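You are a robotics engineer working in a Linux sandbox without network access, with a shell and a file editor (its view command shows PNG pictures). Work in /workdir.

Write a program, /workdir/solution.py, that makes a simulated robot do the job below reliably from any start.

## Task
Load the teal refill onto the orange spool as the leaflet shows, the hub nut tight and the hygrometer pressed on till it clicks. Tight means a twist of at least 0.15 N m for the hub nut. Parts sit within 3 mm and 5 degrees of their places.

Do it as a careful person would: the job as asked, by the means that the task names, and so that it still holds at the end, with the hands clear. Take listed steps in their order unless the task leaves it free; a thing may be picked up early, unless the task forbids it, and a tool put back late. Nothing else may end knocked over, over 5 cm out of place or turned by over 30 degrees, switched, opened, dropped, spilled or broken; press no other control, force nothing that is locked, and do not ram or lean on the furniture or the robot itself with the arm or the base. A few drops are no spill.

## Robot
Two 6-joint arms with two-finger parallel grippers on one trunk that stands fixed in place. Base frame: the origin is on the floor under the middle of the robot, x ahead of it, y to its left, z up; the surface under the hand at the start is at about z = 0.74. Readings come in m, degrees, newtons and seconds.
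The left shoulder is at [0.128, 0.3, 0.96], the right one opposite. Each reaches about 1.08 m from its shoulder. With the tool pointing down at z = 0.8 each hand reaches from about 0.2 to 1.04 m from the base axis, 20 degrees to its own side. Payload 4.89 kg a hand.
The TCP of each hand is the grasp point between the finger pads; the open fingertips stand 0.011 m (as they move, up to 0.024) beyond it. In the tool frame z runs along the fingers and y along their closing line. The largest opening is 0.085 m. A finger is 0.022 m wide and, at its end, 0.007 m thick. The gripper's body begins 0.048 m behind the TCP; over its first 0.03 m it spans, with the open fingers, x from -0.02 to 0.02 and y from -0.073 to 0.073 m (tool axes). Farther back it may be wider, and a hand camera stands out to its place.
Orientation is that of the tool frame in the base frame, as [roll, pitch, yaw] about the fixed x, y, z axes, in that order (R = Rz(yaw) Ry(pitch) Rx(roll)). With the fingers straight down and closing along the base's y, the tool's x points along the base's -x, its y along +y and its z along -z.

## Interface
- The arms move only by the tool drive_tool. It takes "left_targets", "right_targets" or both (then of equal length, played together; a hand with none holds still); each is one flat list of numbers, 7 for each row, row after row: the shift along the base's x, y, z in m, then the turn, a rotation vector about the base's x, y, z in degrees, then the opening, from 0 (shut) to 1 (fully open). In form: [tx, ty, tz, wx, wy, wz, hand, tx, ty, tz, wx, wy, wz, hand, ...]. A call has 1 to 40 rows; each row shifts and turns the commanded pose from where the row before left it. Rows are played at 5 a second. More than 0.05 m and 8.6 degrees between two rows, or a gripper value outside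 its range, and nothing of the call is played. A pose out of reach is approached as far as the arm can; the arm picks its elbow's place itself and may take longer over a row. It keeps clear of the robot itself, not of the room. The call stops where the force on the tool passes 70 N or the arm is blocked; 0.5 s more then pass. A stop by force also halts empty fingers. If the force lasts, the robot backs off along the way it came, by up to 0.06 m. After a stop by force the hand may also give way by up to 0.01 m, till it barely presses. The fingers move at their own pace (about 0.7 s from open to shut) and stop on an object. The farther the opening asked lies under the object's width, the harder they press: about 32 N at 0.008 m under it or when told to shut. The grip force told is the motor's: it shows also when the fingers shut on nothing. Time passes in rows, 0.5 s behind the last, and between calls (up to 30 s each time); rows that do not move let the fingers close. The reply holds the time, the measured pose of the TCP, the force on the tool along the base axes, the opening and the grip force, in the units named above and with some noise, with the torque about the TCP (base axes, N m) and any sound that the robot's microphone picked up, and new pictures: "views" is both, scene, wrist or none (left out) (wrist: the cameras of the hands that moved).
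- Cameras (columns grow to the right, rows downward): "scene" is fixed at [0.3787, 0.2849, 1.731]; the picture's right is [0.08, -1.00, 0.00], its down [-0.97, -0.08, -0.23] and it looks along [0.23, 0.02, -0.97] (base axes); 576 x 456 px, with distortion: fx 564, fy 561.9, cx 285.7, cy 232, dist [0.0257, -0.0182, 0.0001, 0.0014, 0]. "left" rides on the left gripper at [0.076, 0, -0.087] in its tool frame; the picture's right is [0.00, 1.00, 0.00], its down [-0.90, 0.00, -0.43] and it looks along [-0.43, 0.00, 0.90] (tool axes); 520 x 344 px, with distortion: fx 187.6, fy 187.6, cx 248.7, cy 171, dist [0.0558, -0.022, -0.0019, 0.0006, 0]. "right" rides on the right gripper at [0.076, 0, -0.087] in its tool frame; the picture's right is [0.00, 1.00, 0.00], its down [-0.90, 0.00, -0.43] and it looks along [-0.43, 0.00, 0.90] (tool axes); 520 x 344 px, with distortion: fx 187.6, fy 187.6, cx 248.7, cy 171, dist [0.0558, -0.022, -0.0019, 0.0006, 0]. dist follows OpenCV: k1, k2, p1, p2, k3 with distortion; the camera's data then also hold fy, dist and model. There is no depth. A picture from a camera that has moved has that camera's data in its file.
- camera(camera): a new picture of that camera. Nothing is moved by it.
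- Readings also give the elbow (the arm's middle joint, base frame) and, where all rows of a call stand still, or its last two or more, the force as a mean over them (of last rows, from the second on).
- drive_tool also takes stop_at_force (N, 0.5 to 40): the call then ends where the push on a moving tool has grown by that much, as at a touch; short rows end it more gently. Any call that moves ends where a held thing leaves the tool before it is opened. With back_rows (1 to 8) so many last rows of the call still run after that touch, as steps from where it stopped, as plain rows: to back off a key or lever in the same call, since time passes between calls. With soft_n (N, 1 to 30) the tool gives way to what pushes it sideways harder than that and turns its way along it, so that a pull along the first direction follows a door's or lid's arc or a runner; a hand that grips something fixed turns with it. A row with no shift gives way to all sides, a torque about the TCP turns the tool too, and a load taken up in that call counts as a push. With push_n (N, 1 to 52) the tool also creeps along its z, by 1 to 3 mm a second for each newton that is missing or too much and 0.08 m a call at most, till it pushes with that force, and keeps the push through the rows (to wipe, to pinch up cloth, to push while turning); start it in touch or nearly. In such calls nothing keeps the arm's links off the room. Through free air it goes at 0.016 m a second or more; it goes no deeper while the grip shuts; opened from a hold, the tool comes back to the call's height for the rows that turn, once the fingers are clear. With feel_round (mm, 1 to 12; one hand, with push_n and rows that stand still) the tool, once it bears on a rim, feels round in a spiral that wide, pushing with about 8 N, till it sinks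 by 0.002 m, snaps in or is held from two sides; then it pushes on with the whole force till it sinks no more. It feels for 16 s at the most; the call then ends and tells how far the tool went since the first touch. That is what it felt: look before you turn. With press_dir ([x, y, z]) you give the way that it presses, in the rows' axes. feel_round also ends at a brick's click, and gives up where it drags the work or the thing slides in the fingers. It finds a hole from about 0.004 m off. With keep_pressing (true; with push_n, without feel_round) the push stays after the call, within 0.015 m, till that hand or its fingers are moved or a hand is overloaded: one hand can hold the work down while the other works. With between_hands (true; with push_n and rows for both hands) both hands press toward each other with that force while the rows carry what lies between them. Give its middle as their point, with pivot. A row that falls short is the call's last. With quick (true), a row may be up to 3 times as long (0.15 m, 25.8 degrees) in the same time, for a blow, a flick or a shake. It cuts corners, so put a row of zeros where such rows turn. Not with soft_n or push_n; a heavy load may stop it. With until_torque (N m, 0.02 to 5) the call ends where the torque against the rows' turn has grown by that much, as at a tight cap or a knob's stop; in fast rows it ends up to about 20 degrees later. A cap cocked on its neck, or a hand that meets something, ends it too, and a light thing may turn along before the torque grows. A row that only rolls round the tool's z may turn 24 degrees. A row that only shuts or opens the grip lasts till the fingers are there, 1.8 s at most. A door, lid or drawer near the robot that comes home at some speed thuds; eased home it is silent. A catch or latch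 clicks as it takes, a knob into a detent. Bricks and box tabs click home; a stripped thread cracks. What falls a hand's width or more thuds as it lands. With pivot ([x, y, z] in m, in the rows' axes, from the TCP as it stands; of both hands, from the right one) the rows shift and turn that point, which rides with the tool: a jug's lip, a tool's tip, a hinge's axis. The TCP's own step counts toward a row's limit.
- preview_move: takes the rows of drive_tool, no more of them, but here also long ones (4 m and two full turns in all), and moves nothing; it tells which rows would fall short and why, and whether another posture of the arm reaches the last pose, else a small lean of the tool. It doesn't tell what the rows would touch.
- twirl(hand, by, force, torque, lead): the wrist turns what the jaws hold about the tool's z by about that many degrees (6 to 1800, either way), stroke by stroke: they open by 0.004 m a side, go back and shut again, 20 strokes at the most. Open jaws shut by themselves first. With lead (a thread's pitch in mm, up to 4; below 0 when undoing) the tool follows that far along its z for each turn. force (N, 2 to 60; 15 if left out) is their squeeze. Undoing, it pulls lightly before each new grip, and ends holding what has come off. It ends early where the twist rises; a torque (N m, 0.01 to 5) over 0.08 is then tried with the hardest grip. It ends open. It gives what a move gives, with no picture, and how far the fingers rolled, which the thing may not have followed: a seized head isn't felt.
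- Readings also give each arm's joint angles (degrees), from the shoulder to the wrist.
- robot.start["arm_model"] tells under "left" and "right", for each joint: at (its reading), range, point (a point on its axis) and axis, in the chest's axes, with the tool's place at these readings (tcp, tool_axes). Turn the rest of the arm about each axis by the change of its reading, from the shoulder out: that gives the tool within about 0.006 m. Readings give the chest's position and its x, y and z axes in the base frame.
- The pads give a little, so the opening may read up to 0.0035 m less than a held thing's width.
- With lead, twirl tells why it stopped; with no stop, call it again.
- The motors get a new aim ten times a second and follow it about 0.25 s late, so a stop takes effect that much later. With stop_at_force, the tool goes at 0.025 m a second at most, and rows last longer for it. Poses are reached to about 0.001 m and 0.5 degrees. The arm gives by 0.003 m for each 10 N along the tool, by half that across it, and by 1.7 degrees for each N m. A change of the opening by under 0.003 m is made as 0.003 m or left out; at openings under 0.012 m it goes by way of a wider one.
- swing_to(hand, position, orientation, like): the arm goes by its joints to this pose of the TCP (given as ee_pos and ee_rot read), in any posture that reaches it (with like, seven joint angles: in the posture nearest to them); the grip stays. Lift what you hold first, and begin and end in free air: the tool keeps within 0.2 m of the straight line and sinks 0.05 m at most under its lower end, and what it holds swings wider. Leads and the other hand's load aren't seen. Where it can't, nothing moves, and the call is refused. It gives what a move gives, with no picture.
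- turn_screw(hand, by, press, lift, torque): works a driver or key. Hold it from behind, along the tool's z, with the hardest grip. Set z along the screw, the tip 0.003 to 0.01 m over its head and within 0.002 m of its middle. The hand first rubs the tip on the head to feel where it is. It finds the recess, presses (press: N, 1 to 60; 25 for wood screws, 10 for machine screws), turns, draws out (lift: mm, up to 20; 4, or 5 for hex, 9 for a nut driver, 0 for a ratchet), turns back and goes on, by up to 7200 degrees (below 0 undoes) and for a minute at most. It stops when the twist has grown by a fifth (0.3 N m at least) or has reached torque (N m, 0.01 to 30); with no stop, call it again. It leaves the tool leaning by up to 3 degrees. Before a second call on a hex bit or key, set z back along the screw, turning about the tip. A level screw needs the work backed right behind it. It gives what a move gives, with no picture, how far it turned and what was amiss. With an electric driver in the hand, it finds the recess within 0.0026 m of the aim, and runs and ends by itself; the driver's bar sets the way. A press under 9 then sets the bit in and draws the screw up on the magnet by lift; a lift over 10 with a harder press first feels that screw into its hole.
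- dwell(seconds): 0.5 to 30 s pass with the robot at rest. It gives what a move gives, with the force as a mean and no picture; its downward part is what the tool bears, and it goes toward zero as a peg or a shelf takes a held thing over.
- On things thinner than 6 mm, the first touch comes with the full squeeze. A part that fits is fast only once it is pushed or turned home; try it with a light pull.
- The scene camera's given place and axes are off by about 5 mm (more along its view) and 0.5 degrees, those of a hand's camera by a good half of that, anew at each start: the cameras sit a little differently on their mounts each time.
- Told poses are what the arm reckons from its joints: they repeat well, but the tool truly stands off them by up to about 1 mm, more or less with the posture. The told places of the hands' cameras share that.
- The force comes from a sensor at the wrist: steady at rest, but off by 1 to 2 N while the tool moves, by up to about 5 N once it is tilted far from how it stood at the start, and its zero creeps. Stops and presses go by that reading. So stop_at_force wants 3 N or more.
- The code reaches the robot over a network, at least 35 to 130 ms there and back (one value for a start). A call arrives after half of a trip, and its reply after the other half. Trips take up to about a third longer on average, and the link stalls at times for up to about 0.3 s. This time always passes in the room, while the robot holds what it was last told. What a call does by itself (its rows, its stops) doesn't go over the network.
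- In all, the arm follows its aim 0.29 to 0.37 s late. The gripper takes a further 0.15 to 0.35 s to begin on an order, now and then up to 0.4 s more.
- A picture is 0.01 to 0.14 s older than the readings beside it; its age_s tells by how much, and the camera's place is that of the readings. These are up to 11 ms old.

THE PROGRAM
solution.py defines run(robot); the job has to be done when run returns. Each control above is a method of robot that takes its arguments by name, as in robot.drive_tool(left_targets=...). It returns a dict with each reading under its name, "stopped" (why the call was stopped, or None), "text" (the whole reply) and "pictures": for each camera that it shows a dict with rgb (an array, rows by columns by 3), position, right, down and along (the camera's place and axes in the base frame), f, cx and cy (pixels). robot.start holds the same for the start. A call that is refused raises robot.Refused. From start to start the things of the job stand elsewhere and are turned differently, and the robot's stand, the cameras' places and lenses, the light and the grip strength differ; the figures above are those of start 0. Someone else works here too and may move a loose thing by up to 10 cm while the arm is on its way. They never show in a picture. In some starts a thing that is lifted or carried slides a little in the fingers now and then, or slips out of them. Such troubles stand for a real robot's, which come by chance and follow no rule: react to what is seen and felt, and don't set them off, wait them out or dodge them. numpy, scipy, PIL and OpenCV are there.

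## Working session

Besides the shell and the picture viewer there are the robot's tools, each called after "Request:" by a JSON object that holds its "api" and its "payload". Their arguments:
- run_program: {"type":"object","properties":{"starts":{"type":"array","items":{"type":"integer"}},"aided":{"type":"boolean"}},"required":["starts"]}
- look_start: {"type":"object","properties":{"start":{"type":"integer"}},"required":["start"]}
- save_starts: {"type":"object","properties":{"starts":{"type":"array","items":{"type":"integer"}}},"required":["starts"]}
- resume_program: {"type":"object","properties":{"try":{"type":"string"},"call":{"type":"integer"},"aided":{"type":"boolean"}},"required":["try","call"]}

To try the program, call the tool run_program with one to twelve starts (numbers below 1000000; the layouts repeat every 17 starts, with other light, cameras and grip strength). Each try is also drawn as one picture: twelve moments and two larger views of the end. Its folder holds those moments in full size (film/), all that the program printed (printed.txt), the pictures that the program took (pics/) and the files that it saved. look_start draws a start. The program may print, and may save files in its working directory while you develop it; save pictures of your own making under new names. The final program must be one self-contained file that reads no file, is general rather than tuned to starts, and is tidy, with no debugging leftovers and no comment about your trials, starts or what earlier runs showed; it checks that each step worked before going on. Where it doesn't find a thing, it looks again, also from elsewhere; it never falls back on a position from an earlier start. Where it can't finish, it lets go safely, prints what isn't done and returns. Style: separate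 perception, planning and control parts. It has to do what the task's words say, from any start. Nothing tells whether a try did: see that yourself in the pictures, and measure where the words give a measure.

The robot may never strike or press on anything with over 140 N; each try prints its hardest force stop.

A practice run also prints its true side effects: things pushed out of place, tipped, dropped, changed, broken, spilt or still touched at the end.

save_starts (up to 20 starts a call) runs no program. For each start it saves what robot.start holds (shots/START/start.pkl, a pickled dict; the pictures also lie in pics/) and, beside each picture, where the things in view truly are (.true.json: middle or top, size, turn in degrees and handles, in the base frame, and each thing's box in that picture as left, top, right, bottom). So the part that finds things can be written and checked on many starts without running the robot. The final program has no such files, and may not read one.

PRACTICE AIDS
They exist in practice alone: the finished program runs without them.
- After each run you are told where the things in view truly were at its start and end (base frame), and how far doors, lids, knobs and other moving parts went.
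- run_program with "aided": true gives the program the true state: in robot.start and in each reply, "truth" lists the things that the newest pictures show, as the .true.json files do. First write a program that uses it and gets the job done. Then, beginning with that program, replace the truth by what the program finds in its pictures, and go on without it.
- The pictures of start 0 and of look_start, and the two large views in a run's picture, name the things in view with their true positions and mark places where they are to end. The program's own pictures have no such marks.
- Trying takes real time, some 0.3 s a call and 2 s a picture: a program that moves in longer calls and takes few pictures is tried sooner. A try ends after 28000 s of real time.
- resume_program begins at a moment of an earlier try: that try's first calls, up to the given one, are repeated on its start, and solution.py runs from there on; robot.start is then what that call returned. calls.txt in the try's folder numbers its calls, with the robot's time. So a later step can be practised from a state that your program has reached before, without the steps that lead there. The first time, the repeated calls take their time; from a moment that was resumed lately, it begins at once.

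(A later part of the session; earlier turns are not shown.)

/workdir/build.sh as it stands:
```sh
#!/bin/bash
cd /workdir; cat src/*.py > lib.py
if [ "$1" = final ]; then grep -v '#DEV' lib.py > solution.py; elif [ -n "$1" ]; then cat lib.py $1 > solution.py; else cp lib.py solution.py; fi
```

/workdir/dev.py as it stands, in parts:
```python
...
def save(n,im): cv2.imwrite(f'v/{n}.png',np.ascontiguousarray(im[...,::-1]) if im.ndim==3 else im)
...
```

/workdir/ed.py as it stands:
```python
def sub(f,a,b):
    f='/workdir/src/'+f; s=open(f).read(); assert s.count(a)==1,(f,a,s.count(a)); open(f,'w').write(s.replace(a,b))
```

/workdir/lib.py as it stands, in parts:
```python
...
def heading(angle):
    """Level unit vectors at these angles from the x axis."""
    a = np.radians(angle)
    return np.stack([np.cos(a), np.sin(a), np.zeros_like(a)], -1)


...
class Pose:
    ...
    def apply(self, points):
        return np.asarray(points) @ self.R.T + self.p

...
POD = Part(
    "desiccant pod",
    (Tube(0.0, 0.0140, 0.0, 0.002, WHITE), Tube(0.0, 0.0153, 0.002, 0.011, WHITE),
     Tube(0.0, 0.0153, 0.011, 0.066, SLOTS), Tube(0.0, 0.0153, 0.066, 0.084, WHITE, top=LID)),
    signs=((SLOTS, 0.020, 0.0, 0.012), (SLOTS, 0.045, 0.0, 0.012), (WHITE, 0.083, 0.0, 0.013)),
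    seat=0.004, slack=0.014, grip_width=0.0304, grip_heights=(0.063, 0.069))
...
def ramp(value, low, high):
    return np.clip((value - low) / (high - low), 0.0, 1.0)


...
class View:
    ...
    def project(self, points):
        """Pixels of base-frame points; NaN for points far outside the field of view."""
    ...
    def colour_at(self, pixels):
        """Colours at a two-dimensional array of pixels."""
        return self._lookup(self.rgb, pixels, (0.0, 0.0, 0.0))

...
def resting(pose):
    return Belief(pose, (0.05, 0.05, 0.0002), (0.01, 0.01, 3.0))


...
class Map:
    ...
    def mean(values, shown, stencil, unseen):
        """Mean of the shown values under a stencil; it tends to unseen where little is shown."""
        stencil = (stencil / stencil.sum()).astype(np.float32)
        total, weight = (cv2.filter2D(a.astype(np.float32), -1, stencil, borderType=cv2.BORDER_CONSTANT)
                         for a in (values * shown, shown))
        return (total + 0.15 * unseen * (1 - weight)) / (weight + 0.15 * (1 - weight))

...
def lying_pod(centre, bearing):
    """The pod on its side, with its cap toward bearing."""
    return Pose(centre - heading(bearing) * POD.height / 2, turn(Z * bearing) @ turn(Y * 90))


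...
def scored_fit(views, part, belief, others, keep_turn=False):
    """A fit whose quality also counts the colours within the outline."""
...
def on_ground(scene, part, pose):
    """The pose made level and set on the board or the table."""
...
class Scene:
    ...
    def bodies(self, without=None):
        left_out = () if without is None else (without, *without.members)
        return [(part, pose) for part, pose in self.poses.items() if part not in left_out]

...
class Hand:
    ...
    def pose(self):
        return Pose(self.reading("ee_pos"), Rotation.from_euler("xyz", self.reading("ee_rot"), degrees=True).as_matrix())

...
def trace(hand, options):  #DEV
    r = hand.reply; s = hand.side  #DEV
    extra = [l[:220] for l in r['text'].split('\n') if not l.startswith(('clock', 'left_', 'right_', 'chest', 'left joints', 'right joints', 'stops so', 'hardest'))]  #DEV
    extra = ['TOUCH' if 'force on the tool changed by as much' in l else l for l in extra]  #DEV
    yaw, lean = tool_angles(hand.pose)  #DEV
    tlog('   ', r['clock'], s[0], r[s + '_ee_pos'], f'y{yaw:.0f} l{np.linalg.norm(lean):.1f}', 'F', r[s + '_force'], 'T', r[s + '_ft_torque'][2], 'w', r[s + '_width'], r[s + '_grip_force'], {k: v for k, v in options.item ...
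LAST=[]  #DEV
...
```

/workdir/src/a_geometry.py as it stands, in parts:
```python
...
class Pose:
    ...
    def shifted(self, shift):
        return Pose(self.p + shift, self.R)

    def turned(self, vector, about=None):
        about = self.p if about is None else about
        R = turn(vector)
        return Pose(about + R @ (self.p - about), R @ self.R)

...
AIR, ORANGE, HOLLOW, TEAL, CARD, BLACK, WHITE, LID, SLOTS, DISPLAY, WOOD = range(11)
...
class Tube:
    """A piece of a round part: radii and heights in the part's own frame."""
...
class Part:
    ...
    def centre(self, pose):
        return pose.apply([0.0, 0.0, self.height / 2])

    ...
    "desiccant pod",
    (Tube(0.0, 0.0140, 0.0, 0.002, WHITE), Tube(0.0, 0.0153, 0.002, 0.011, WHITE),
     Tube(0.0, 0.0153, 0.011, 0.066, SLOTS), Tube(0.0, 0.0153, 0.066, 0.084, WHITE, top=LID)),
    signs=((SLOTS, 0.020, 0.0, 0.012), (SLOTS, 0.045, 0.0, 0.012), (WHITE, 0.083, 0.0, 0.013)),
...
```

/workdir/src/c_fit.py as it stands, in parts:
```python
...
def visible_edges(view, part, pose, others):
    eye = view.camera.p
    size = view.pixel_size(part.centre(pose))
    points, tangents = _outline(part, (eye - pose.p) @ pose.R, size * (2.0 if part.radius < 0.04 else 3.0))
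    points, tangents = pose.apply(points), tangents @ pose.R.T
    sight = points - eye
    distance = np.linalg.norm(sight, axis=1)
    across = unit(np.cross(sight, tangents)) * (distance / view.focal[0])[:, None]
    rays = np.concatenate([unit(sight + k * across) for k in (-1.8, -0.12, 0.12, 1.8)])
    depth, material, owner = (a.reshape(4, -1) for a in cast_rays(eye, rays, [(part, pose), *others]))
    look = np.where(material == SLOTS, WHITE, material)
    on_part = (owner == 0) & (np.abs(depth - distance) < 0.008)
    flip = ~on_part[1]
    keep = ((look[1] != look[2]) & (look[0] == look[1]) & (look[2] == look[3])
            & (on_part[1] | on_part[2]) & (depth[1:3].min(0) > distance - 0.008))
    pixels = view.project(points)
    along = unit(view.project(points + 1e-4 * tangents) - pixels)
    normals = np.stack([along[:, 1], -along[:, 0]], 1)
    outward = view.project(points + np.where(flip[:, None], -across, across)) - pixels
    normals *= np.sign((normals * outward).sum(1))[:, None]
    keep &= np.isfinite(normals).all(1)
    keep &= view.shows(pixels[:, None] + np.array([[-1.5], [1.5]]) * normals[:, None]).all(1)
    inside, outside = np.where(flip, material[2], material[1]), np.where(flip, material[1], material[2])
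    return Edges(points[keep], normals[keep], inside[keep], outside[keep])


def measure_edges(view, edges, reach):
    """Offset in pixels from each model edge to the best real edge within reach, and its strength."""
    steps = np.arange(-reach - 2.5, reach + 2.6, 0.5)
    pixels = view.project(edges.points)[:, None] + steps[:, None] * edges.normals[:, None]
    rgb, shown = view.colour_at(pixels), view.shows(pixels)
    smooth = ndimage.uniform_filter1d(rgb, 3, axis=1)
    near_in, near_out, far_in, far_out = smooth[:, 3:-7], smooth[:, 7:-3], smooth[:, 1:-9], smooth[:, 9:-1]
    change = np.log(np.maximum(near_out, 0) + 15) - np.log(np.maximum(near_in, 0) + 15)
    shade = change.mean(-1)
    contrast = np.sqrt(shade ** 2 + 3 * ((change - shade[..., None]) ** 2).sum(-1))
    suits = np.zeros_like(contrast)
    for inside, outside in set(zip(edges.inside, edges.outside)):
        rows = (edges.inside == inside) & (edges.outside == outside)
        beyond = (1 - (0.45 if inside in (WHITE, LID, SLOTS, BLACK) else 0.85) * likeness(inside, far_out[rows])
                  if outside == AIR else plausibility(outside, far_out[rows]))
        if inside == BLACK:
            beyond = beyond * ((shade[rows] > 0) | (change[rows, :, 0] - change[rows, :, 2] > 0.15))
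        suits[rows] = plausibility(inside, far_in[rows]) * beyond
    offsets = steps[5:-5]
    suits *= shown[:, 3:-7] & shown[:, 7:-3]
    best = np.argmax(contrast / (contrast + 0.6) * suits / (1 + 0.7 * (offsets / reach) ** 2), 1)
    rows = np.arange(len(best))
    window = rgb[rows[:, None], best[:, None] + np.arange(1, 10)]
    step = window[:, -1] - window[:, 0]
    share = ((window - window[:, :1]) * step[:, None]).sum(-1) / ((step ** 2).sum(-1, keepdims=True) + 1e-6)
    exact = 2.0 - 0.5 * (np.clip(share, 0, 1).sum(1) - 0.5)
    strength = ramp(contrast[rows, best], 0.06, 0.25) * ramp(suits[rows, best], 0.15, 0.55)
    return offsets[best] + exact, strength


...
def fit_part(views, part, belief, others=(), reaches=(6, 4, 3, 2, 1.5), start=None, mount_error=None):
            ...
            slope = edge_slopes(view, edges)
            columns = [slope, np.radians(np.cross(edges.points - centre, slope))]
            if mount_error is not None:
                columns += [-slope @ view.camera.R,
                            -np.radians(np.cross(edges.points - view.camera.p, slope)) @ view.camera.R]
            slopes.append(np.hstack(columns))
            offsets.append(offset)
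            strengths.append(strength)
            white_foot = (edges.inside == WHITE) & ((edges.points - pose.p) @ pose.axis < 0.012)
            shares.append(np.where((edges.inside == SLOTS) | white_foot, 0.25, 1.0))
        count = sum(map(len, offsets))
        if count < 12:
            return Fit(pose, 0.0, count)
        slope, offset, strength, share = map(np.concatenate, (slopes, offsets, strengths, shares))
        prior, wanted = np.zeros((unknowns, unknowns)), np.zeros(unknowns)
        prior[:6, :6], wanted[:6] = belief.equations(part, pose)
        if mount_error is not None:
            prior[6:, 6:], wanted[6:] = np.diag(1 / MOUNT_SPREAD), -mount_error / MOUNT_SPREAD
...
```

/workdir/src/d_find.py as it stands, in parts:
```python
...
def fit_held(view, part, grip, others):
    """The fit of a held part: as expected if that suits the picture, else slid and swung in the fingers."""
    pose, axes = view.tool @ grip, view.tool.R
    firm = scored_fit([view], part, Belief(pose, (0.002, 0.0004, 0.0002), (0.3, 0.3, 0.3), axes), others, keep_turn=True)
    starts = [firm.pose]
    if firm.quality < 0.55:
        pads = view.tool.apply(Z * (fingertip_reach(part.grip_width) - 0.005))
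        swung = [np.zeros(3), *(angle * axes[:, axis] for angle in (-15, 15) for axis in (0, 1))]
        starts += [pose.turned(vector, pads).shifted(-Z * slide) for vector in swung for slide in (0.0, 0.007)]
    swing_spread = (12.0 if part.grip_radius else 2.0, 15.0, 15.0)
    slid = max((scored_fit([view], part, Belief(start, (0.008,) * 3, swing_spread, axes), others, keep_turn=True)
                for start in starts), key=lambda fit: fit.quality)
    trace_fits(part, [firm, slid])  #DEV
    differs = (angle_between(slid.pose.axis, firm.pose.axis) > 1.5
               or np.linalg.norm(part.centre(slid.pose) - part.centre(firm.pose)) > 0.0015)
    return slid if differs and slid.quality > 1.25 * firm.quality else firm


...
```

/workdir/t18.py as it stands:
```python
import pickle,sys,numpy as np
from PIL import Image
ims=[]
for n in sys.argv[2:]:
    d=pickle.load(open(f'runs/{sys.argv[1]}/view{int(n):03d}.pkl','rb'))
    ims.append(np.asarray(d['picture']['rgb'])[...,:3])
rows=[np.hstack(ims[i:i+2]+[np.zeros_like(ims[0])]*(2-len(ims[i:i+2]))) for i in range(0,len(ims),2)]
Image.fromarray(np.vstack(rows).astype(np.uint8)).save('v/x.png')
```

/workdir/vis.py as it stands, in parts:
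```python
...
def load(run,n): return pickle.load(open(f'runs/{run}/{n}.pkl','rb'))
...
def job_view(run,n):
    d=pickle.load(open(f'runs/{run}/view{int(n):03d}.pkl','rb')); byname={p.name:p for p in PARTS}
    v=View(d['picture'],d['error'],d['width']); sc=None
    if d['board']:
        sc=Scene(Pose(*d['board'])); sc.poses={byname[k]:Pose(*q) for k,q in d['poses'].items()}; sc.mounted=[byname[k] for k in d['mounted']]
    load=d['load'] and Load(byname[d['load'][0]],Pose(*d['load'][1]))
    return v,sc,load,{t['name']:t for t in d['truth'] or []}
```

```bash
cd /workdir; cat > tr.sh <<'E'
#!/bin/bash
# tr.sh run from-pattern [lines]: condensed trace
sed -n "/$2/,\$p" runs/$1/trace.txt | grep -v '^    ' | sed 's/true tilt/tt/; s/ spool half//; s/desiccant //; s/filament //; s/firm\/slid/fs/' | cut -c1-165 | head -${3:-40}
E
chmod +x tr.sh; ./tr.sh 016_start34 'locate desiccant pod' 48
```

```text
[36] locate pod q0.79 n245 c[0.7788 0.1012 0.7553] tilt 90.0 yaw -89 | ERR [-0.2  1.2  0.3] tt 90 yaw -179.0
grasp 
grasp [0.776  0.1152 0.7701] y-89 l10 o0.054 c0.14
release [0.6543 0.3737 0.7786] y-30 l0 o0.050 c0.12
[38] held pod q0.56 n117 c[0.6662 0.3664 0.7897] tilt 89.9 yaw -40 vs exp [ 1.2 -0.3  0.1] 0.1 fs 0.56/0.61 | ERR [-0.8  0.4  0.7] tt 90 yaw -120.0
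release [0.6532 0.374  0.7786] y-30 l0 o0.050 c0.00
[40] locate pod q0.86 n247 c[0.6645 0.3657 0.7643] tilt 90.0 yaw -30 | ERR [-1.5 -0.3  0.3] tt 90 yaw -120.0
grasp [0.7041 0.3428 0.7784] y-30 l45 o0.054 c1.04
release [0.5744 0.2221 0.8409] y-3 l45 o0.050 c0.01
[42] held pod q0.66 n112 c[0.597  0.2705 0.8976] tilt 1.5 yaw -10 vs exp [ 5.3 -0.1 -3.1] 1.4 fs 0.32/0.66 | ERR [ 4.  -0.5 -4.4] tt 1 yaw -109.0
[42] spool lower q0.61 n311 c[0.5882 0.221  0.7845] tilt 0.0 yaw 11 | ERR [-0.8  0.   0.5] tt 0 yaw 83.0
release [0.5687 0.2209 0.8438] y4 l46 o0.050 c0.01
[43] held pod q0.70 n149 c[0.5804 0.2221 0.8751] tilt 2.6 yaw 1 vs exp [-7.5  0.7  4.4] 2.9 fs 0.33/0.70 | ERR [-3.6  0.1  0.1] tt 1 yaw -103.0
[43] spool lower q0.64 n637 c[0.5882 0.2212 0.7845] tilt 0.0 yaw 11 | ERR [-0.8  0.2  0.5] tt 0 yaw 83.0
release [0.5783 0.2205 0.84  ] y-1 l43 o0.050 c0.01
lower 4.6 
lower 4.6 
[45] seated pod q0.60 n54 c[0.5897 0.2211 0.795 ] tilt 0.0 yaw -4 vs exp [-0.6 -0.2  0. ] 0.0 | ERR [-1.3  0.1  0. ] tt 0 yaw -104.0
[47] locate hygrometer q0.79 n183 c[0.7861 0.3459 0.7569] tilt 0.0 yaw 2 | ERR [-0.9 -0.1 -0.1] tt 0 yaw -178.0
grasp [0.7861 0.3459 0.7746] y2 l0 o0.063 c0.00
release [0.5898 0.2211 0.8573] y-4 l0 o0.059 c0.01
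[49] held hygrometer q0.41 n112 c[0.5944 0.2719 0.8829] tilt 0.5 yaw -3 vs exp [1.3 0.3 0.1] 0.0 fs 0.41/0.49 | ERR [-0.6 -0.1 -0.1] tt 0 yaw 177.0
[49] spool lower q0.52 n328 c[0.591  0.2211 0.7845] tilt 0.0 yaw 11 | ERR [-0.   0.1  0.5] tt 0 yaw 83.0
release [0.5888 0.2211 0.8572] y-4 l0 o0.059 c0.00
[50] held hygrometer q0.37 n96 c[0.5901 0.2213 0.8531] tilt 0.3 yaw -4 vs exp [ 0.2  0.1 -0. ] 0.1 fs 0.37/0.42 | ERR [0.1 0.3 0.1] tt 0 yaw 176.0
[50] spool lower q0.55 n634 c[0.5906 0.2214 0.7845] tilt 0.0 yaw 11 | ERR [-0.4  0.4  0.5] tt 0 yaw 83.0
release [0.5884 0.2212 0.8572] y-4 l0 o0.059 c0.00
lower 4.0 
lower 0.1 
[52] seated hygrometer q0.75 n138 c[0.5888 0.2225 0.8382] tilt 0.0 yaw -3 vs exp [ 1.   0.2 -0.6] 0.0 | ERR [-0.2 -0.5 -0.8] tt 0 yaw 176.0
[54] seated hygrometer q0.80 n142 c[0.589  0.2226 0.8383] tilt 0.0 yaw -3 vs exp [ 1.1  0.2 -0.6] 0.0 | ERR [-1.  -0.4 -0.7] tt 0 yaw 176.0
[56] seated hygrometer q0.79 n149 c[0.5894 0.2226 0.8385] tilt 0.0 yaw -4 vs exp [ 1.3  0.1 -0.3] 0.0 | ERR [-0.6  0.6 -0.5] tt 0 yaw 176.0
[58] seated hygrometer q0.77 n152 c[0.5897 0.2225 0.8388] tilt 0.0 yaw -4 vs exp [ 1.4  0.  -0. ] 0.0 | ERR [-0.3  0.5 -0.2] tt 0 yaw 176.0
[60] seated hygrometer q0.78 n152 c[0.5901 0.2223 0.8386] tilt 0.0 yaw -4 vs exp [ 1.5 -0.1 -0.3] 0.0 | ERR [-0.9  0.3 -0.4] tt 0 yaw 176.0
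[62] seated hygrometer q0.79 n152 c[0.5904 0.2222 0.8386] tilt 0.0 yaw -4 vs exp [ 1.6 -0.2 -0.2] 0.0 | ERR [-0.6  0.2 -0.4] tt 0 yaw 176.0
[64] seated hygrometer q0.77 n152 c[0.5906 0.2219 0.8389] tilt 0.0 yaw -3 vs exp [ 1.6 -0.3  0.1] 0.0 | ERR [-0.4 -0.1 -0.1] tt 0 yaw 176.0
[66] seated hygrometer q0.78 n153 c[0.5907 0.2221 0.8383] tilt 0.0 yaw -3 vs exp [ 1.7 -0.3 -0.6] 0.0 | ERR [-0.3  0.1 -0.7] tt 0 yaw 176.0
[68] seated hygrometer q0.79 n153 c[0.591  0.2219 0.8388] tilt 0.0 yaw -3 vs exp [ 1.6 -0.3 -0.1] 0.0 | ERR [-1.  -0.1 -0.2] tt 0 yaw 176.0
```

```bash
cd /workdir; sed -n '/locate desiccant pod/,$p' runs/016_start50/trace.txt | head -36 | sed 's/true tilt/tt/; s/ spool half//; s/desiccant //' | cut -c1-260
```

```text
[31] locate pod q0.37 n118 c[0.7091 0.1671 0.782 ] tilt 0.0 yaw -0 | ERR [ 3.1  0.1 -9. ] tt 0 yaw 39.0
grasp [0.7091 0.1671 0.827 ] y-0 l0 o0.054 c0.00
    291.8 l [0.7094, 0.1673, 0.8719] y0 l0.2 F [-0.1, 0.2, 0.2] T 0.0 w 0.0548 0.1 
    295.2 l [0.7095, 0.1673, 0.8275] y-0 l0.5 F [-0.1, 0.4, -0.5] T -0.03 w 0.0548 0.1 {'stop_at_force': 4.0}
    296.9 l [0.7095, 0.1673, 0.8276] y-0 l0.5 F [-0.2, 0.3, -0.4] T -0.02 w 0.0304 38.5 
    299.1 l [0.7092, 0.1674, 0.8471] y-0 l0.5 F [-0.4, 0.3, -1.4] T -0.04 w 0.0304 38.8 
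release [0.5912 0.2474 0.8406] y0 l1 o0.050 c0.00
    302.9 l [0.5907, 0.2977, 0.9458] y-0 l0.4 F [0.2, 0.0, -1.1] T -0.02 w 0.0304 38.8 
[33] held pod q0.39 n108 c[0.5928 0.297  0.899 ] tilt 2.4 yaw 11 vs exp [ 2.9 -1.4 -1.3] 2.3 firm/slid 0.20/0.39 | ERR [  5.8  -1.  -11. ] tt 0 yaw 38.0
[33] spool lower q0.47 n327 c[0.5922 0.2473 0.7845] tilt 0.0 yaw 15 | ERR [ 2.2 -0.7  0.5] tt 0 yaw -92.0
release [0.5882 0.2471 0.8418] y4 l3 o0.050 c0.01
    306.9 l [0.5882, 0.2465, 0.9177] y4 l2.8 F [-0.2, 0.4, -0.7] T -0.02 w 0.0304 38.3 
[34] held pod q0.40 n119 c[0.5829 0.2469 0.8567] tilt 23.5 yaw 19 vs exp [ -9.2   0.1 -14.3] 23.6 firm/slid 0.30/0.40 | ERR [ -3.1  -0.1 -25.3] tt 2 yaw 43.0
[34] spool lower q0.54 n542 c[0.5916 0.2473 0.7845] tilt 0.0 yaw 15 | ERR [ 1.6 -0.7  0.5] tt 0 yaw -92.0
release [0.5719 0.2462 0.8531] y0 l26 o0.050 c0.01
    310.6 l [0.5718, 0.2464, 0.929] y0 l25.8 F [1.4, -1.1, 0.3] T 0.04 w 0.0304 39.0 
    313.5 l [0.5722, 0.2465, 0.8936] y-0 l26.2 F [1.2, -1.4, 1.5] T 0.06 w 0.0304 38.6 {'stop_at_force': 8.0} TOUCH
lower 40.5 
    322.3 l [0.5674, 0.2452, 0.8869] y1 l26.8 F [2.1, -1.7, 2.1] T 0.09 w 0.0304 38.9 {'push_n': 8.0, 'feel_round': 4} the left tool went since the first touch: [-0.0046, -0.0012, -0.0065] stopped in row 4 (left hand): it sank and bears again, or is held from 
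lower 33.8 
    323.9 l [0.5674, 0.2454, 0.8998] y1 l26.8 F [2.0, -1.4, -0.2] T 0.07 w 0.0304 38.8 {'stop_at_force': 15.0}
release [0.5719 0.2462 0.8531] y0 l26 o0.050 c0.00
    326.5 l [0.5715, 0.2957, 0.9591] y0 l26.2 F [2.1, -1.0, 0.1] T 0.06 w 0.0304 39.4 
[35] held pod q0.46 n113 c[0.6017 0.2972 0.9087] tilt 15.9 yaw 17 vs exp [10.2 -0.1  8. ] 15.8 firm/slid 0.20/0.46 | ERR [ 17.7   0.2 -16.3] tt 26 yaw 41.0
[35] spool lower q0.50 n302 c[0.597  0.2467 0.7845] tilt 0.0 yaw 14 | ERR [ 1.  -1.3  0.5] tt 0 yaw -93.0
release [0.5818 0.2467 0.8514] y-4 l10 o0.050 c0.01
    330.9 l [0.5817, 0.2465, 0.9277] y-3 l10.2 F [1.3, -0.4, 0.1] T 0.0 w 0.0304 39.2 
[36] held pod q0.35 n52 c[0.6047 0.2466 0.8827] tilt 18.7 yaw 31 vs exp [ 8.  -0.1 11.7] 18.8 firm/slid 0.24/0.35 | ERR [20.7 -0.4 -8.3] tt 10 yaw 35.0
[36] spool lower q0.56 n591 c[0.5969 0.247  0.7845] tilt 0.0 yaw 14 | ERR [ 0.9 -1.   0.5] tt 0 yaw -93.0
release [0.5893 0.2471 0.8448] y-5 l9 o0.050 c0.00
    335.2 l [0.5886, 0.2476, 0.9199] y-6 l8.4 F [-0.8, 1.1, -1.3] T 0.0 w 0.0304 38.6 
    337.4 l [0.5887, 0.2478, 0.8985] y-6 l8.3 F [0.4, 1.3, 0.7] T 0.01 w 0.0304 38.4 {'stop_at_force': 8.0} TOUCH
lower 53.7 
    354.7 l [0.5896, 0.244, 0.8966] y-5 l8.1 F [3.0, 1.5, 8.2] T -0.04 w 0.0304 38.6 {'push_n': 8.0, 'feel_round': 4} the left tool went since the first touch: [0.0001, -0.0035, -0.002]
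lower 51.8 
    355.7 l [0.5875, 0.2437, 0.8969] y-5 l8.6 F [0.3, 1.2, 2.4] T 0.01 w 0.0304 38.6 {'stop_at_force': 15.0}
```

```bash
cd /workdir; sed -n '/^\[50\] spool/,/^\[54\]/p' runs/016_start34/trace.txt | cut -c1-330 | head -24; grep -c snap runs/016_*/trace.txt; python t18.py 016_start50 31 33 34 35; cp v/x.png v/y.png; python t18.py 016_start34 38 40 42 43
```

```text
[50] spool lower spool half q0.55 n634 c[0.5906 0.2214 0.7845] tilt 0.0 yaw 11 | ERR [-0.4  0.4  0.5] true tilt 0 yaw 83.0
release [0.5884 0.2212 0.8572] y-4 l0 o0.059 c0.00
    431.2 l [0.5878, 0.2212, 0.8715] y-4 l0.3 F [0.0, 0.3, -0.1] T 0.02 w 0.0388 40.2 
    433.0 l [0.5887, 0.2209, 0.8612] y-3 l0.1 F [-0.1, 0.0, -1.4] T -0.01 w 0.0388 40.0 {'stop_at_force': 8.0} heard: snap TOUCH
lower 4.0 
    450.5 l [0.5888, 0.2215, 0.8573] y-4 l0.2 F [-1.6, -1.0, 9.5] T -0.01 w 0.0388 40.1 {'push_n': 8.0, 'feel_round': 4} the left tool went since the first touch: [-0.0001, 0.0005, 0.0]
lower 0.1 
    451.4 l [0.5883, 0.222, 0.8574] y-4 l0.2 F [0.2, -2.1, 0.5] T -0.01 w 0.0388 39.8 
    454.3 l [0.589, 0.222, 0.8574] y-4 l0.1 F [-0.2, -0.7, 2.2] T 0.0 w 0.0388 39.8 {'stop_at_force': 20.0} TOUCH
    455.2 l [0.5884, 0.2226, 0.8575] y-4 l0.0 F [0.8, -1.0, -0.2] T 0.01 w 0.0388 40.2 
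    456.9 l [0.5884, 0.2227, 0.8575] y-4 l0.0 F [0.0, 0.1, 0.0] T 0.02 w 0.0595 0.0 
    459.2 l [0.5883, 0.2225, 0.8878] y-4 l0.0 F [-0.6, -0.3, -0.4] T -0.01 w 0.0595 0.1 {'stop_at_force': 10.0}
    461.9 l [0.6168, 0.2094, 0.927] y-25 l0.1 F [-0.3, 0.1, -0.4] T 0.01 w 0.0853 0.0 
    464.9 l [0.6173, 0.2348, 0.9266] y25 l0.0 F [-0.2, -0.4, -0.3] T 0.01 w 0.0853 0.1 
[52] seated hygrometer q0.75 n138 c[0.5888 0.2225 0.8382] tilt 0.0 yaw -3 vs exp [ 1.   0.2 -0.6] 0.0 | ERR [-0.2 -0.5 -0.8] true tilt 0 yaw 176.0
    468.3 l [0.6173, 0.2348, 0.9266] y25 l0.0 F [-0.2, -0.3, -0.6] T 0.0 w 0.0 31.7 
    470.6 l [0.5887, 0.2221, 0.8833] y-0 l0.1 F [0.0, 0.3, 0.4] T 0.0 w 0.0 31.4 
    473.1 l [0.5888, 0.2221, 0.8703] y-0 l0.0 F [-0.2, 0.1, 0.7] T 0.01 w 0.0 30.1 {'stop_at_force': 4.0} TOUCH
    476.0 l [0.5893, 0.2215, 0.8705] y-0 l0.1 F [-0.5, 0.1, 1.3] T 0.02 w 0.0 30.0 {'stop_at_force': 20.0} TOUCH
    477.9 l [0.5882, 0.2224, 0.9006] y0 l0.0 F [-0.5, 0.0, -0.2] T 0.0 w 0.0 30.7 
    481.2 l [0.6152, 0.2355, 0.9257] y25 l0.0 F [-0.6, -0.3, -0.1] T 0.01 w 0.0853 0.1 
    484.2 l [0.6149, 0.209, 0.9264] y-25 l0.0 F [-0.5, -0.1, 0.3] T 0.01 w 0.0853 0.1 
[54] seated hygrometer q0.80 n142 c[0.589  0.2226 0.8383] tilt 0.0 yaw -3 vs exp [ 1.1  0.2 -0.6] 0.0 | ERR [-1.  -0.4 -0.7] true tilt 0 yaw 176.0
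runs/016_start34/trace.txt:1
runs/016_start36/trace.txt:1
runs/016_start41/trace.txt:1
runs/016_start42/trace.txt:1
runs/016_start44/trace.txt:1
runs/016_start46/trace.txt:1
runs/016_start49/trace.txt:1
runs/016_start50/trace.txt:0
```

View /workdir/v/y.png

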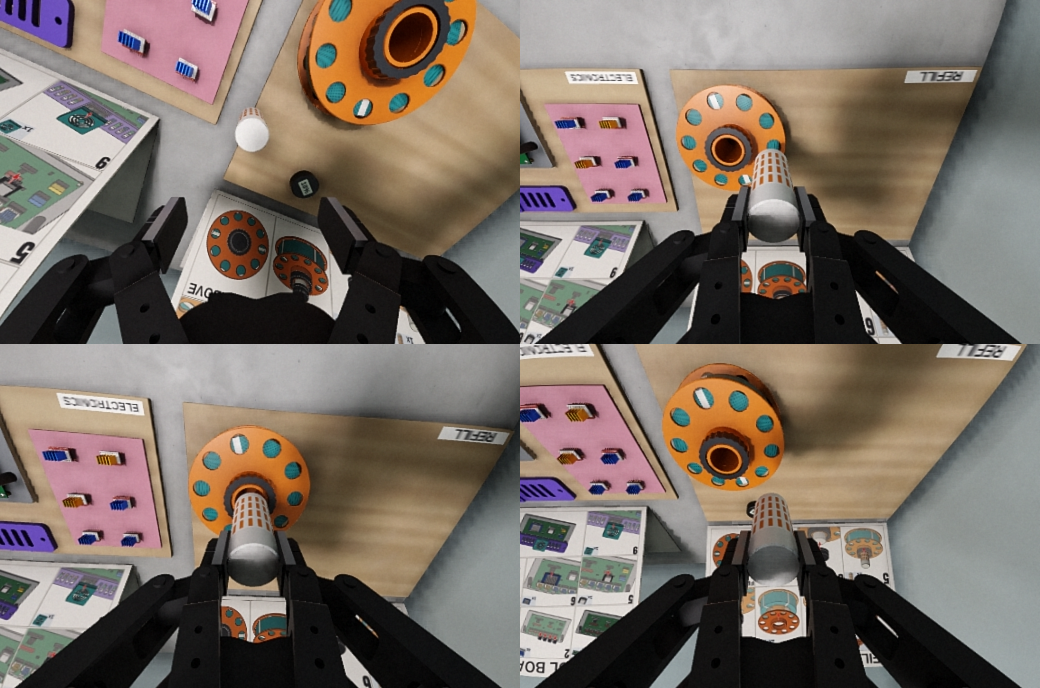

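View /workdir/v/x.png

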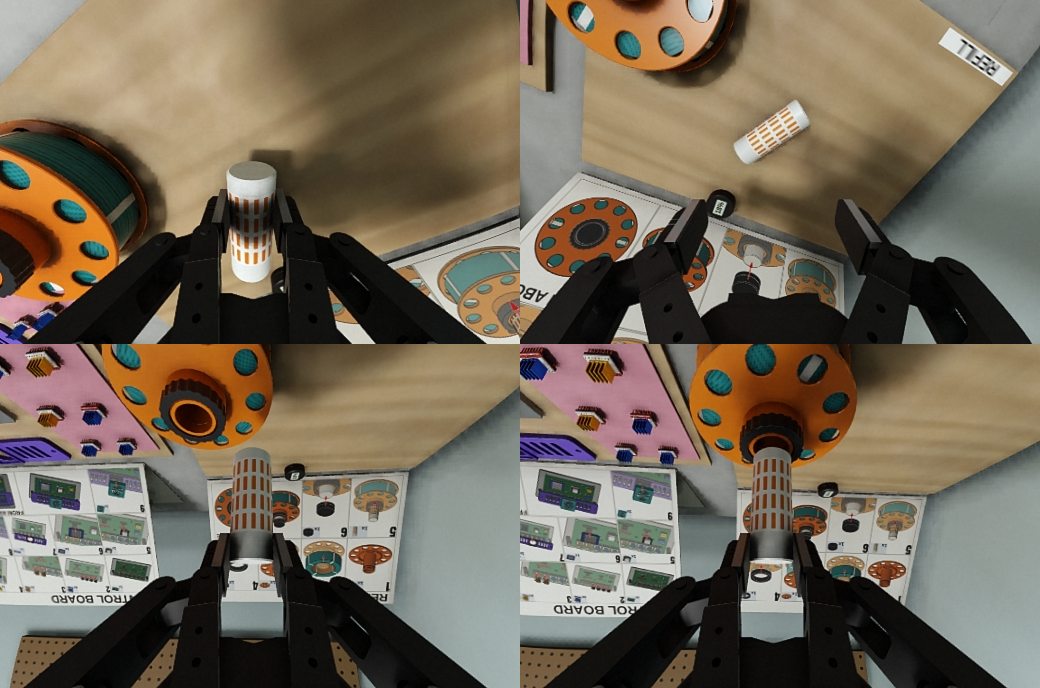

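```bash
cd /workdir; cat > t25.py <<'E'
from vis import *
out=[]
for run,n in (('016_start34',40),('016_start34',39),('016_start34',36)):
    v,sc,ld,T=job_view(run,n); c=np.array(T[POD.name]['centre']); b=-30 if n>37 else -89
    f=scored_fit([v],POD,resting(on_ground(sc,POD,lying_pod(c,b))),[]); pose=f.pose
    e=(v.camera.p-pose.p)@pose.R; a0=np.degrees(np.arctan2(e[1],e[0]))
    A,H=np.meshgrid(np.arange(-70,70,0.5),np.arange(-0.004,0.088,0.0001),indexing='ij')
    im=v.colour_at(v.project(pose.apply(0.0153*heading(A+a0)+H[...,None]*Z)))
    w=(im[...,0]-im[...,2])[60:-60].mean(0); w=w/w.max()
    print(f.quality,[round(H[0,i]*1000,1) for i in range(1,len(w)) if (w[i]-0.5)*(w[i-1]-0.5)<0])
    out.append(np.clip(im,0,255).astype(np.uint8))
save('x',np.vstack(out))
E
python t25.py; ./tr.sh 016_start42 'locate desiccant pod' 30
```

```text
0.8649106438972178 [np.float64(-0.7), np.float64(12.0), np.float64(22.1), np.float64(26.0), np.float64(36.2), np.float64(40.1), np.float64(50.3), np.float64(54.2), np.float64(64.5), np.float64(84.9)]
0.883757764664055 [np.float64(-0.9), np.float64(12.3), np.float64(22.3), np.float64(26.3), np.float64(36.3), np.float64(40.5), np.float64(50.6), np.float64(54.6), np.float64(64.4), np.float64(84.9)]
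0.7821609404729679 [np.float64(12.7), np.float64(22.7), np.float64(26.8), np.float64(36.7), np.float64(40.9), np.float64(50.9), np.float64(54.9), np.float64(64.9)]
[31] locate pod q0.82 n228 c[0.793  0.0979 0.7553] tilt 90.0 yaw -89 | ERR [ 2.  -0.1 -1.7] tt 88 yaw 0.0
grasp [0.7914 0.0521 0.7693] y-85 l46 o0.054 c8.54
grasp [0.7902 0.1119 0.7701] y-89 l10 o0.044 c0.52
release [0.6723 0.3887 0.7801] y-60 l0 o0.050 c0.14
[33] held pod q0.60 n115 c[0.6785 0.3791 0.7928] tilt 88.9 yaw -56 vs exp [-1.3  2.1  3.4] 1.4 fs 0.42/0.60 | ERR [-0.5  1.1  1.8] tt 88 yaw 29.0
release 
release 
release [0.6736 0.3862 0.777 ] y-59 l1 o0.050 c0.00
[34] held pod q0.00 n10 c[0.6794 0.3766 0.7896] tilt 89.7 yaw -55 vs exp [0. 0. 0.] 0.0 fs 0.00/0.00 | ERR [-0.6  1.6  1.6] tt 89 yaw 30.0
release [0.6736 0.3862 0.777 ] y-59 l1 o0.050 c0.00
[36] locate pod q0.87 n258 c[0.6749 0.3728 0.7643] tilt 90.0 yaw -60 | ERR [-0.1 -0.2  0.3] tt 90 yaw 31.0
grasp [0.6981 0.3333 0.7785] y-60 l45 o0.054 c0.60
release [0.5743 0.2447 0.8398] y-5 l45 o0.050 c0.01
[38] held pod q0.48 n153 c[0.5931 0.2942 0.8997] tilt 0.4 yaw -5 vs exp [-1.1  0.2 -1.1] 0.1 fs 0.48/0.57 | ERR [ 1.1  0.2 -0.3] tt 1 yaw 86.0
[38] spool lower q0.56 n323 c[0.5911 0.2441 0.7845] tilt 0.0 yaw 10 | ERR [1.1 0.1 0.5] tt 0 yaw -98.0
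release [0.5775 0.2451 0.8409] y-5 l45 o0.050 c0.00
[39] held pod q0.60 n154 c[0.5922 0.2433 0.8716] tilt 0.4 yaw -5 vs exp [0.1 0.1 0.1] 0.1 fs 0.60/0.70 | ERR [1.2 0.3 0.6] tt 0 yaw 86.0
[39] spool lower q0.60 n656 c[0.5916 0.244  0.7845] tilt 0.0 yaw 10 | ERR [1.6 0.  0.5] tt 0 yaw -98.0
release [0.5779 0.2449 0.8408] y-4 l45 o0.050 c0.00
lower 4.8 
lower 4.8 
[41] seated pod q0.69 n57 c[0.5901 0.2431 0.7946] tilt 0.0 yaw -4 vs exp [-0.5 -0.8 -0.4] 0.0 | ERR [ 0.1  0.1 -0.4] tt 0 yaw 87.0
[43] locate hygrometer q0.86 n183 c[0.7067 0.2437 0.7569] tilt 0.0 yaw 18 | ERR [ 0.7 -0.3 -0.1] tt 0 yaw -163.0
grasp [0.7067 0.2437 0.7746] y8 l0 o0.063 c0.01
release [0.5903 0.2431 0.8572] y0 l0 o0.059 c0.00
[45] held hygrometer q0.55 n113 c[0.5895 0.2927 0.8831] tilt 0.2 yaw 10 vs exp [-0.   0.1  0.1] 0.0 fs 0.55/0.57 | ERR [-0.5 -0.3  0.1] tt 0 yaw -170.0
[45] spool lower q0.62 n326 c[0.5906 0.2434 0.7845] tilt 0.0 yaw 10 | ERR [ 0.6 -0.6  0.5] tt 0 yaw -98.0
release [0.5898 0.2427 0.8571] y0 l0 o0.059 c0.00
[46] held hygrometer q0.49 n92 c[0.5903 0.2422 0.8535] tilt 0.3 yaw 11 vs exp [ 0.2 -0.  -0. ] 0.0 fs 0.49/0.50 | ERR [ 0.3  0.2 -0.5] tt 0 yaw -170.0
[46] spool lower q0.64 n650 c[0.5907 0.2439 0.7845] tilt 0.0 yaw 11 | ERR [ 0.7 -0.1  0.5] tt 0 yaw -98.0
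```

View /workdir/v/x.png

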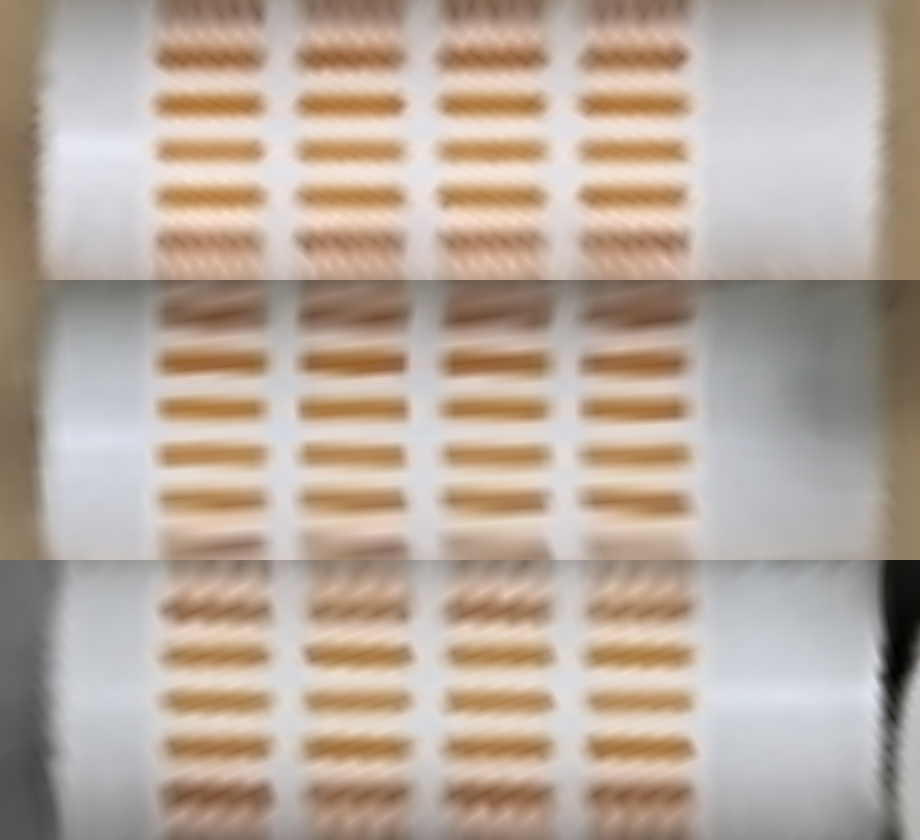

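```bash
cd /workdir; cat > t26.py <<'E'
# held-part fits vs truth over stored views
from vis import *
import sys,time,os
name=sys.argv[1]; runs=sys.argv[2:]
for run in runs:
    for f in sorted(glob.glob(f'runs/{run}/view*.pkl')):
        d=pickle.load(open(f,'rb'))
        if not d['load'] or name not in d['load'][0] or not d['truth']: continue
        r=f.split('/')[1]; n=int(f[-7:-4]); v,sc,ld,T=job_view(r,n)
        if ld.part.name not in T or v.tool.p[2]>0.975: continue
        t=T[ld.part.name]; t0=time.time(); fit=fit_held(v,ld.part,ld.grip,sc.bodies(ld.part)); p0=v.tool@ld.grip
        print(r[4:],n,f'prior {np.round(1000*(ld.part.centre(p0)-t["centre"]))} {p0.tilt:.0f} -> {np.round(1000*(ld.part.centre(fit.pose)-t["centre"]),1)} {fit.pose.tilt:.1f} true {t["tilt"]} q {LAST[0].quality:.2f}/{LAST[1].quality:.2f} {time.time()-t0:.1f}s',flush=True)
E
cat > e1.py <<'E'
from ed import sub
sub('a_geometry.py','''Tube(0.0, 0.0153, 0.002, 0.011, WHITE),
     Tube(0.0, 0.0153, 0.011, 0.066, SLOTS), Tube(0.0, 0.0153, 0.066, 0.084, WHITE, top=LID)),''','''Tube(0.0, 0.0153, 0.002, 0.012, WHITE),
     Tube(0.0, 0.0153, 0.012, 0.0647, SLOTS), Tube(0.0, 0.0153, 0.0647, 0.084, WHITE, top=LID)),''')
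sub('c_fit.py','''    look = np.where(material == SLOTS, WHITE, material)
''','')
sub('c_fit.py','''((look[1] != look[2]) & (look[0] == look[1]) & (look[2] == look[3])''','''((material[1] != material[2]) & (material[0] == material[1]) & (material[2] == material[3])''')
sub('c_fit.py','''    shade = change.mean(-1)
''','''    shade, warming = change.mean(-1), change[..., 0] - change[..., 2]
''')
sub('c_fit.py','''(change[rows, :, 0] - change[rows, :, 2] > 0.15))
''','''(warming[rows] > 0.15))
        if {inside, outside} == {SLOTS, WHITE}:
            beyond = ramp(warming[rows] * (1 if outside == SLOTS else -1), 0.05, 0.25)
''')
sub('c_fit.py','''            white_foot = (edges.inside == WHITE) & ((edges.points - pose.p) @ pose.axis < 0.012)
            shares.append(np.where((edges.inside == SLOTS) | white_foot, 0.25, 1.0))''','''            white_foot = (edges.inside == WHITE) & ((edges.points - pose.p) @ pose.axis < 0.012)
            shares.append(np.where((edges.inside == SLOTS) | (edges.outside == SLOTS) | white_foot, 0.25, 1.0))''')
sub('d_find.py','''        swung = [np.zeros(3), *(angle * axes[:, axis] for angle in (-15, 15) for axis in (0, 1))]
        starts += [pose.turned(vector, pads).shifted(-Z * slide) for vector in swung for slide in (0.0, 0.007)]
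''','''        swung = [angle * axes[:, 1] for angle in (-20, -10, 0, 10, 20)]
        swung += [angle * axes[:, 0] for angle in (-15, 15) if part.grip_radius]
        starts += [pose.turned(vector, pads).shifted(Z * slide) for vector in swung for slide in (-0.007, 0.0, 0.007)]
''')
E
python e1.py; ./build.sh; export OMP_NUM_THREADS=1; python t26.py pod 016_start50 > v/a.txt & python t26.py pod '01[35]*' '016_start[34]*' > v/b.txt; wait; cat v/a.txt v/b.txt
```

```text
start50 33 prior [  3.   0. -10.] 0 -> [-2.7 -0.4  7.1] 1.7 true 0 q 0.21/0.45 1.9s
start50 34 prior [  6.  -0. -11.] 0 -> [  7.    2.2 -33.3] 17.7 true 2 q 0.29/0.46 1.9s
start50 35 prior [  8.   0. -24.] 0 -> [ 16.2   0.2 -11.8] 20.3 true 26 q 0.17/0.38 1.6s
start50 36 prior [ 13.  -0. -20.] 0 -> [ 2.8  0.4 -1.3] 8.4 true 10 q 0.17/0.33 1.7s
start50 37 prior [ 16.  -1. -14.] 0 -> [  8.    1.3 -30.7] 15.6 true 9 q 0.14/0.34 1.7s
start50 38 prior [ 16.  -1. -25.] 0 -> [ 3.1 -0.8 -2. ] 8.6 true 10 q 0.15/0.37 2.0s
start50 39 prior [ 18.  -1. -18.] 0 -> [  7.3  -1.6 -30.4] 15.1 true 10 q 0.16/0.33 1.6s
start50 40 prior [ 21.  -3. -31.] 0 -> [ 13.   -2.8 -33.7] 14.0 true 8 q 0.16/0.29 1.6s
start50 41 prior [ 22.   1. -28.] 0 -> [ 20.5   0.5 -29. ] 10.3 true 3 q 0.12/0.30 1.6s
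start50 42 prior [ 24.   0. -24.] 0 -> [22.6  0.9 -7.1] 18.7 true 11 q 0.24/0.37 1.7s
start50 43 prior [ 26.   1. -25.] 0 -> [14.1 -0.3 -5.2] 12.9 true 10 q 0.24/0.41 1.5s
start50 45 prior [ 23.   1. -17.] 0 -> [ 15.5   2.2 -32. ] 22.0 true 9 q 0.20/0.35 1.7s
start50 46 prior [ 26.   4. -27.] 0 -> [ 22.6   3.  -39.4] 24.0 true 12 q 0.22/0.34 1.9s
start50 47 prior [ 24.   4. -19.] 0 -> [  9.5   5.3 -26.6] 18.9 true 13 q 0.18/0.31 1.9s
start50 48 prior [ 25.   6. -26.] 0 -> [ 33.4   7.6 -13.7] 10.7 true 12 q 0.17/0.27 1.9s
start50 49 prior [ 26.   3. -23.] 0 -> [ 10.8   1.9 -35.7] 27.7 true 16 q 0.17/0.34 1.8s
start50 50 prior [ 25.  -0. -26.] 0 -> [ 21.9  -0.2 -40.5] 27.6 true 12 q 0.17/0.33 2.1s
start50 51 prior [ 23.   1. -23.] 0 -> [  3.8   0.6 -26. ] 30.2 true 2 q 0.14/0.27 1.9s
start50 52 prior [ 25.   2. -23.] 0 -> [ 12.4   1.5 -12.1] 7.5 true 12 q 0.21/0.31 2.0s
start50 53 prior [ 23.   3. -23.] 0 -> [ 21.2   3.4 -29.6] 11.9 true 4 q 0.11/0.23 1.9s
start35 43 prior [-1. -1. -0.] 0 -> [-1.4 -0.8 -0. ] 0.4 true 0 q 0.42/0.45 1.7s
start35 44 prior [-2.  0.  1.] 0 -> [-1.5  0.1  0.9] 0.1 true 0 q 0.49/0.55 1.8s
start35 45 prior [-2. -0.  1.] 0 -> [-1.8 -0.3  0.6] 0.3 true 1 q 0.55/0.56 0.3s
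start14 54 prior [ 7. -1. -3.] 0 -> [ 1.  -0.6 -2. ] 10.4 true 9 q 0.16/0.34 1.7s
start14 55 prior [ 1. -0. -3.] 0 -> [ 0.9  0.1 -2.6] 0.2 true 2 q 0.47/0.49 1.8s
start4 38 prior [ 5. -0. -3.] 0 -> [-0.2  0.1 -1.8] 11.2 true 9 q 0.25/0.43 1.7s
start4 39 prior [ 0.  0. -2.] 0 -> [ 0.4  0.3 -1.6] 0.1 true 2 q 0.44/0.46 1.8s
start34 38 prior [-2.  1.  1.] 90 -> [-0.9  0.5  0.7] 89.8 true 90 q 0.52/0.58 1.7s
start34 42 prior [-1. -0. -1.] 0 -> [ 3.  -0.5 -3.2] 3.4 true 1 q 0.32/0.51 1.8s
start34 43 prior [ 4. -1. -4.] 0 -> [-3.4  0.1  0.1] 2.4 true 1 q 0.30/0.62 1.8s
start36 38 prior [-1.  1.  0.] 0 -> [-1.8  1.2  0.4] 0.5 true 1 q 0.48/0.50 1.8s
start36 39 prior [-2.  2.  1.] 0 -> [-1.8  1.8  0.8] 0.2 true 1 q 0.47/0.48 1.7s
start41 33 prior [-1.  1.  5.] 0 -> [-1.9  1.   2.4] 0.7 true 0 q 0.27/0.38 1.7s
start41 34 prior [-1.  1.  2.] 0 -> [-1.4  0.9  2. ] 0.1 true 1 q 0.41/0.42 1.7s
start42 33 prior [ 1. -1. -2.] 90 -> [-0.3  0.8  1.1] 88.1 true 88 q 0.35/0.50 2.0s
start42 34 prior [-1.  2.  2.] 90 -> [-0.6  1.7  1.6] 89.7 true 89 q 0.50/0.51 2.2s
start42 38 prior [ 2. -0.  1.] 0 -> [-0.5  0.1  0. ] 1.9 true 1 q 0.41/0.53 2.2s
start42 39 prior [1. 0. 1.] 0 -> [1.  0.3 0.4] 0.3 true 0 q 0.50/0.63 2.2s
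start44 33 prior [1. 1. 0.] 0 -> [0.5 0.7 0.1] 0.2 true 0 q 0.46/0.54 1.7s
start44 34 prior [ 1.  0. -0.] 0 -> [ 0.8  0.4 -0.2] 0.5 true 0 q 0.43/0.44 2.1s
start46 33 prior [-2. -0.  0.] 0 -> [-1.8 -0.1  0.2] 0.2 true 0 q 0.48/0.50 1.9s
start46 34 prior [-2. -0.  0.] 0 -> [-1.5 -0.1  0. ] 0.2 true 0 q 0.41/0.42 1.8s
start49 33 prior [-0.  1.  1.] 0 -> [-0.6  1.2  0.8] 0.1 true 0 q 0.40/0.43 1.9s
start49 34 prior [-0.  0.  0.] 0 -> [-0.4  0.2  0.5] 0.2 true 0 q 0.40/0.42 2.0s
```

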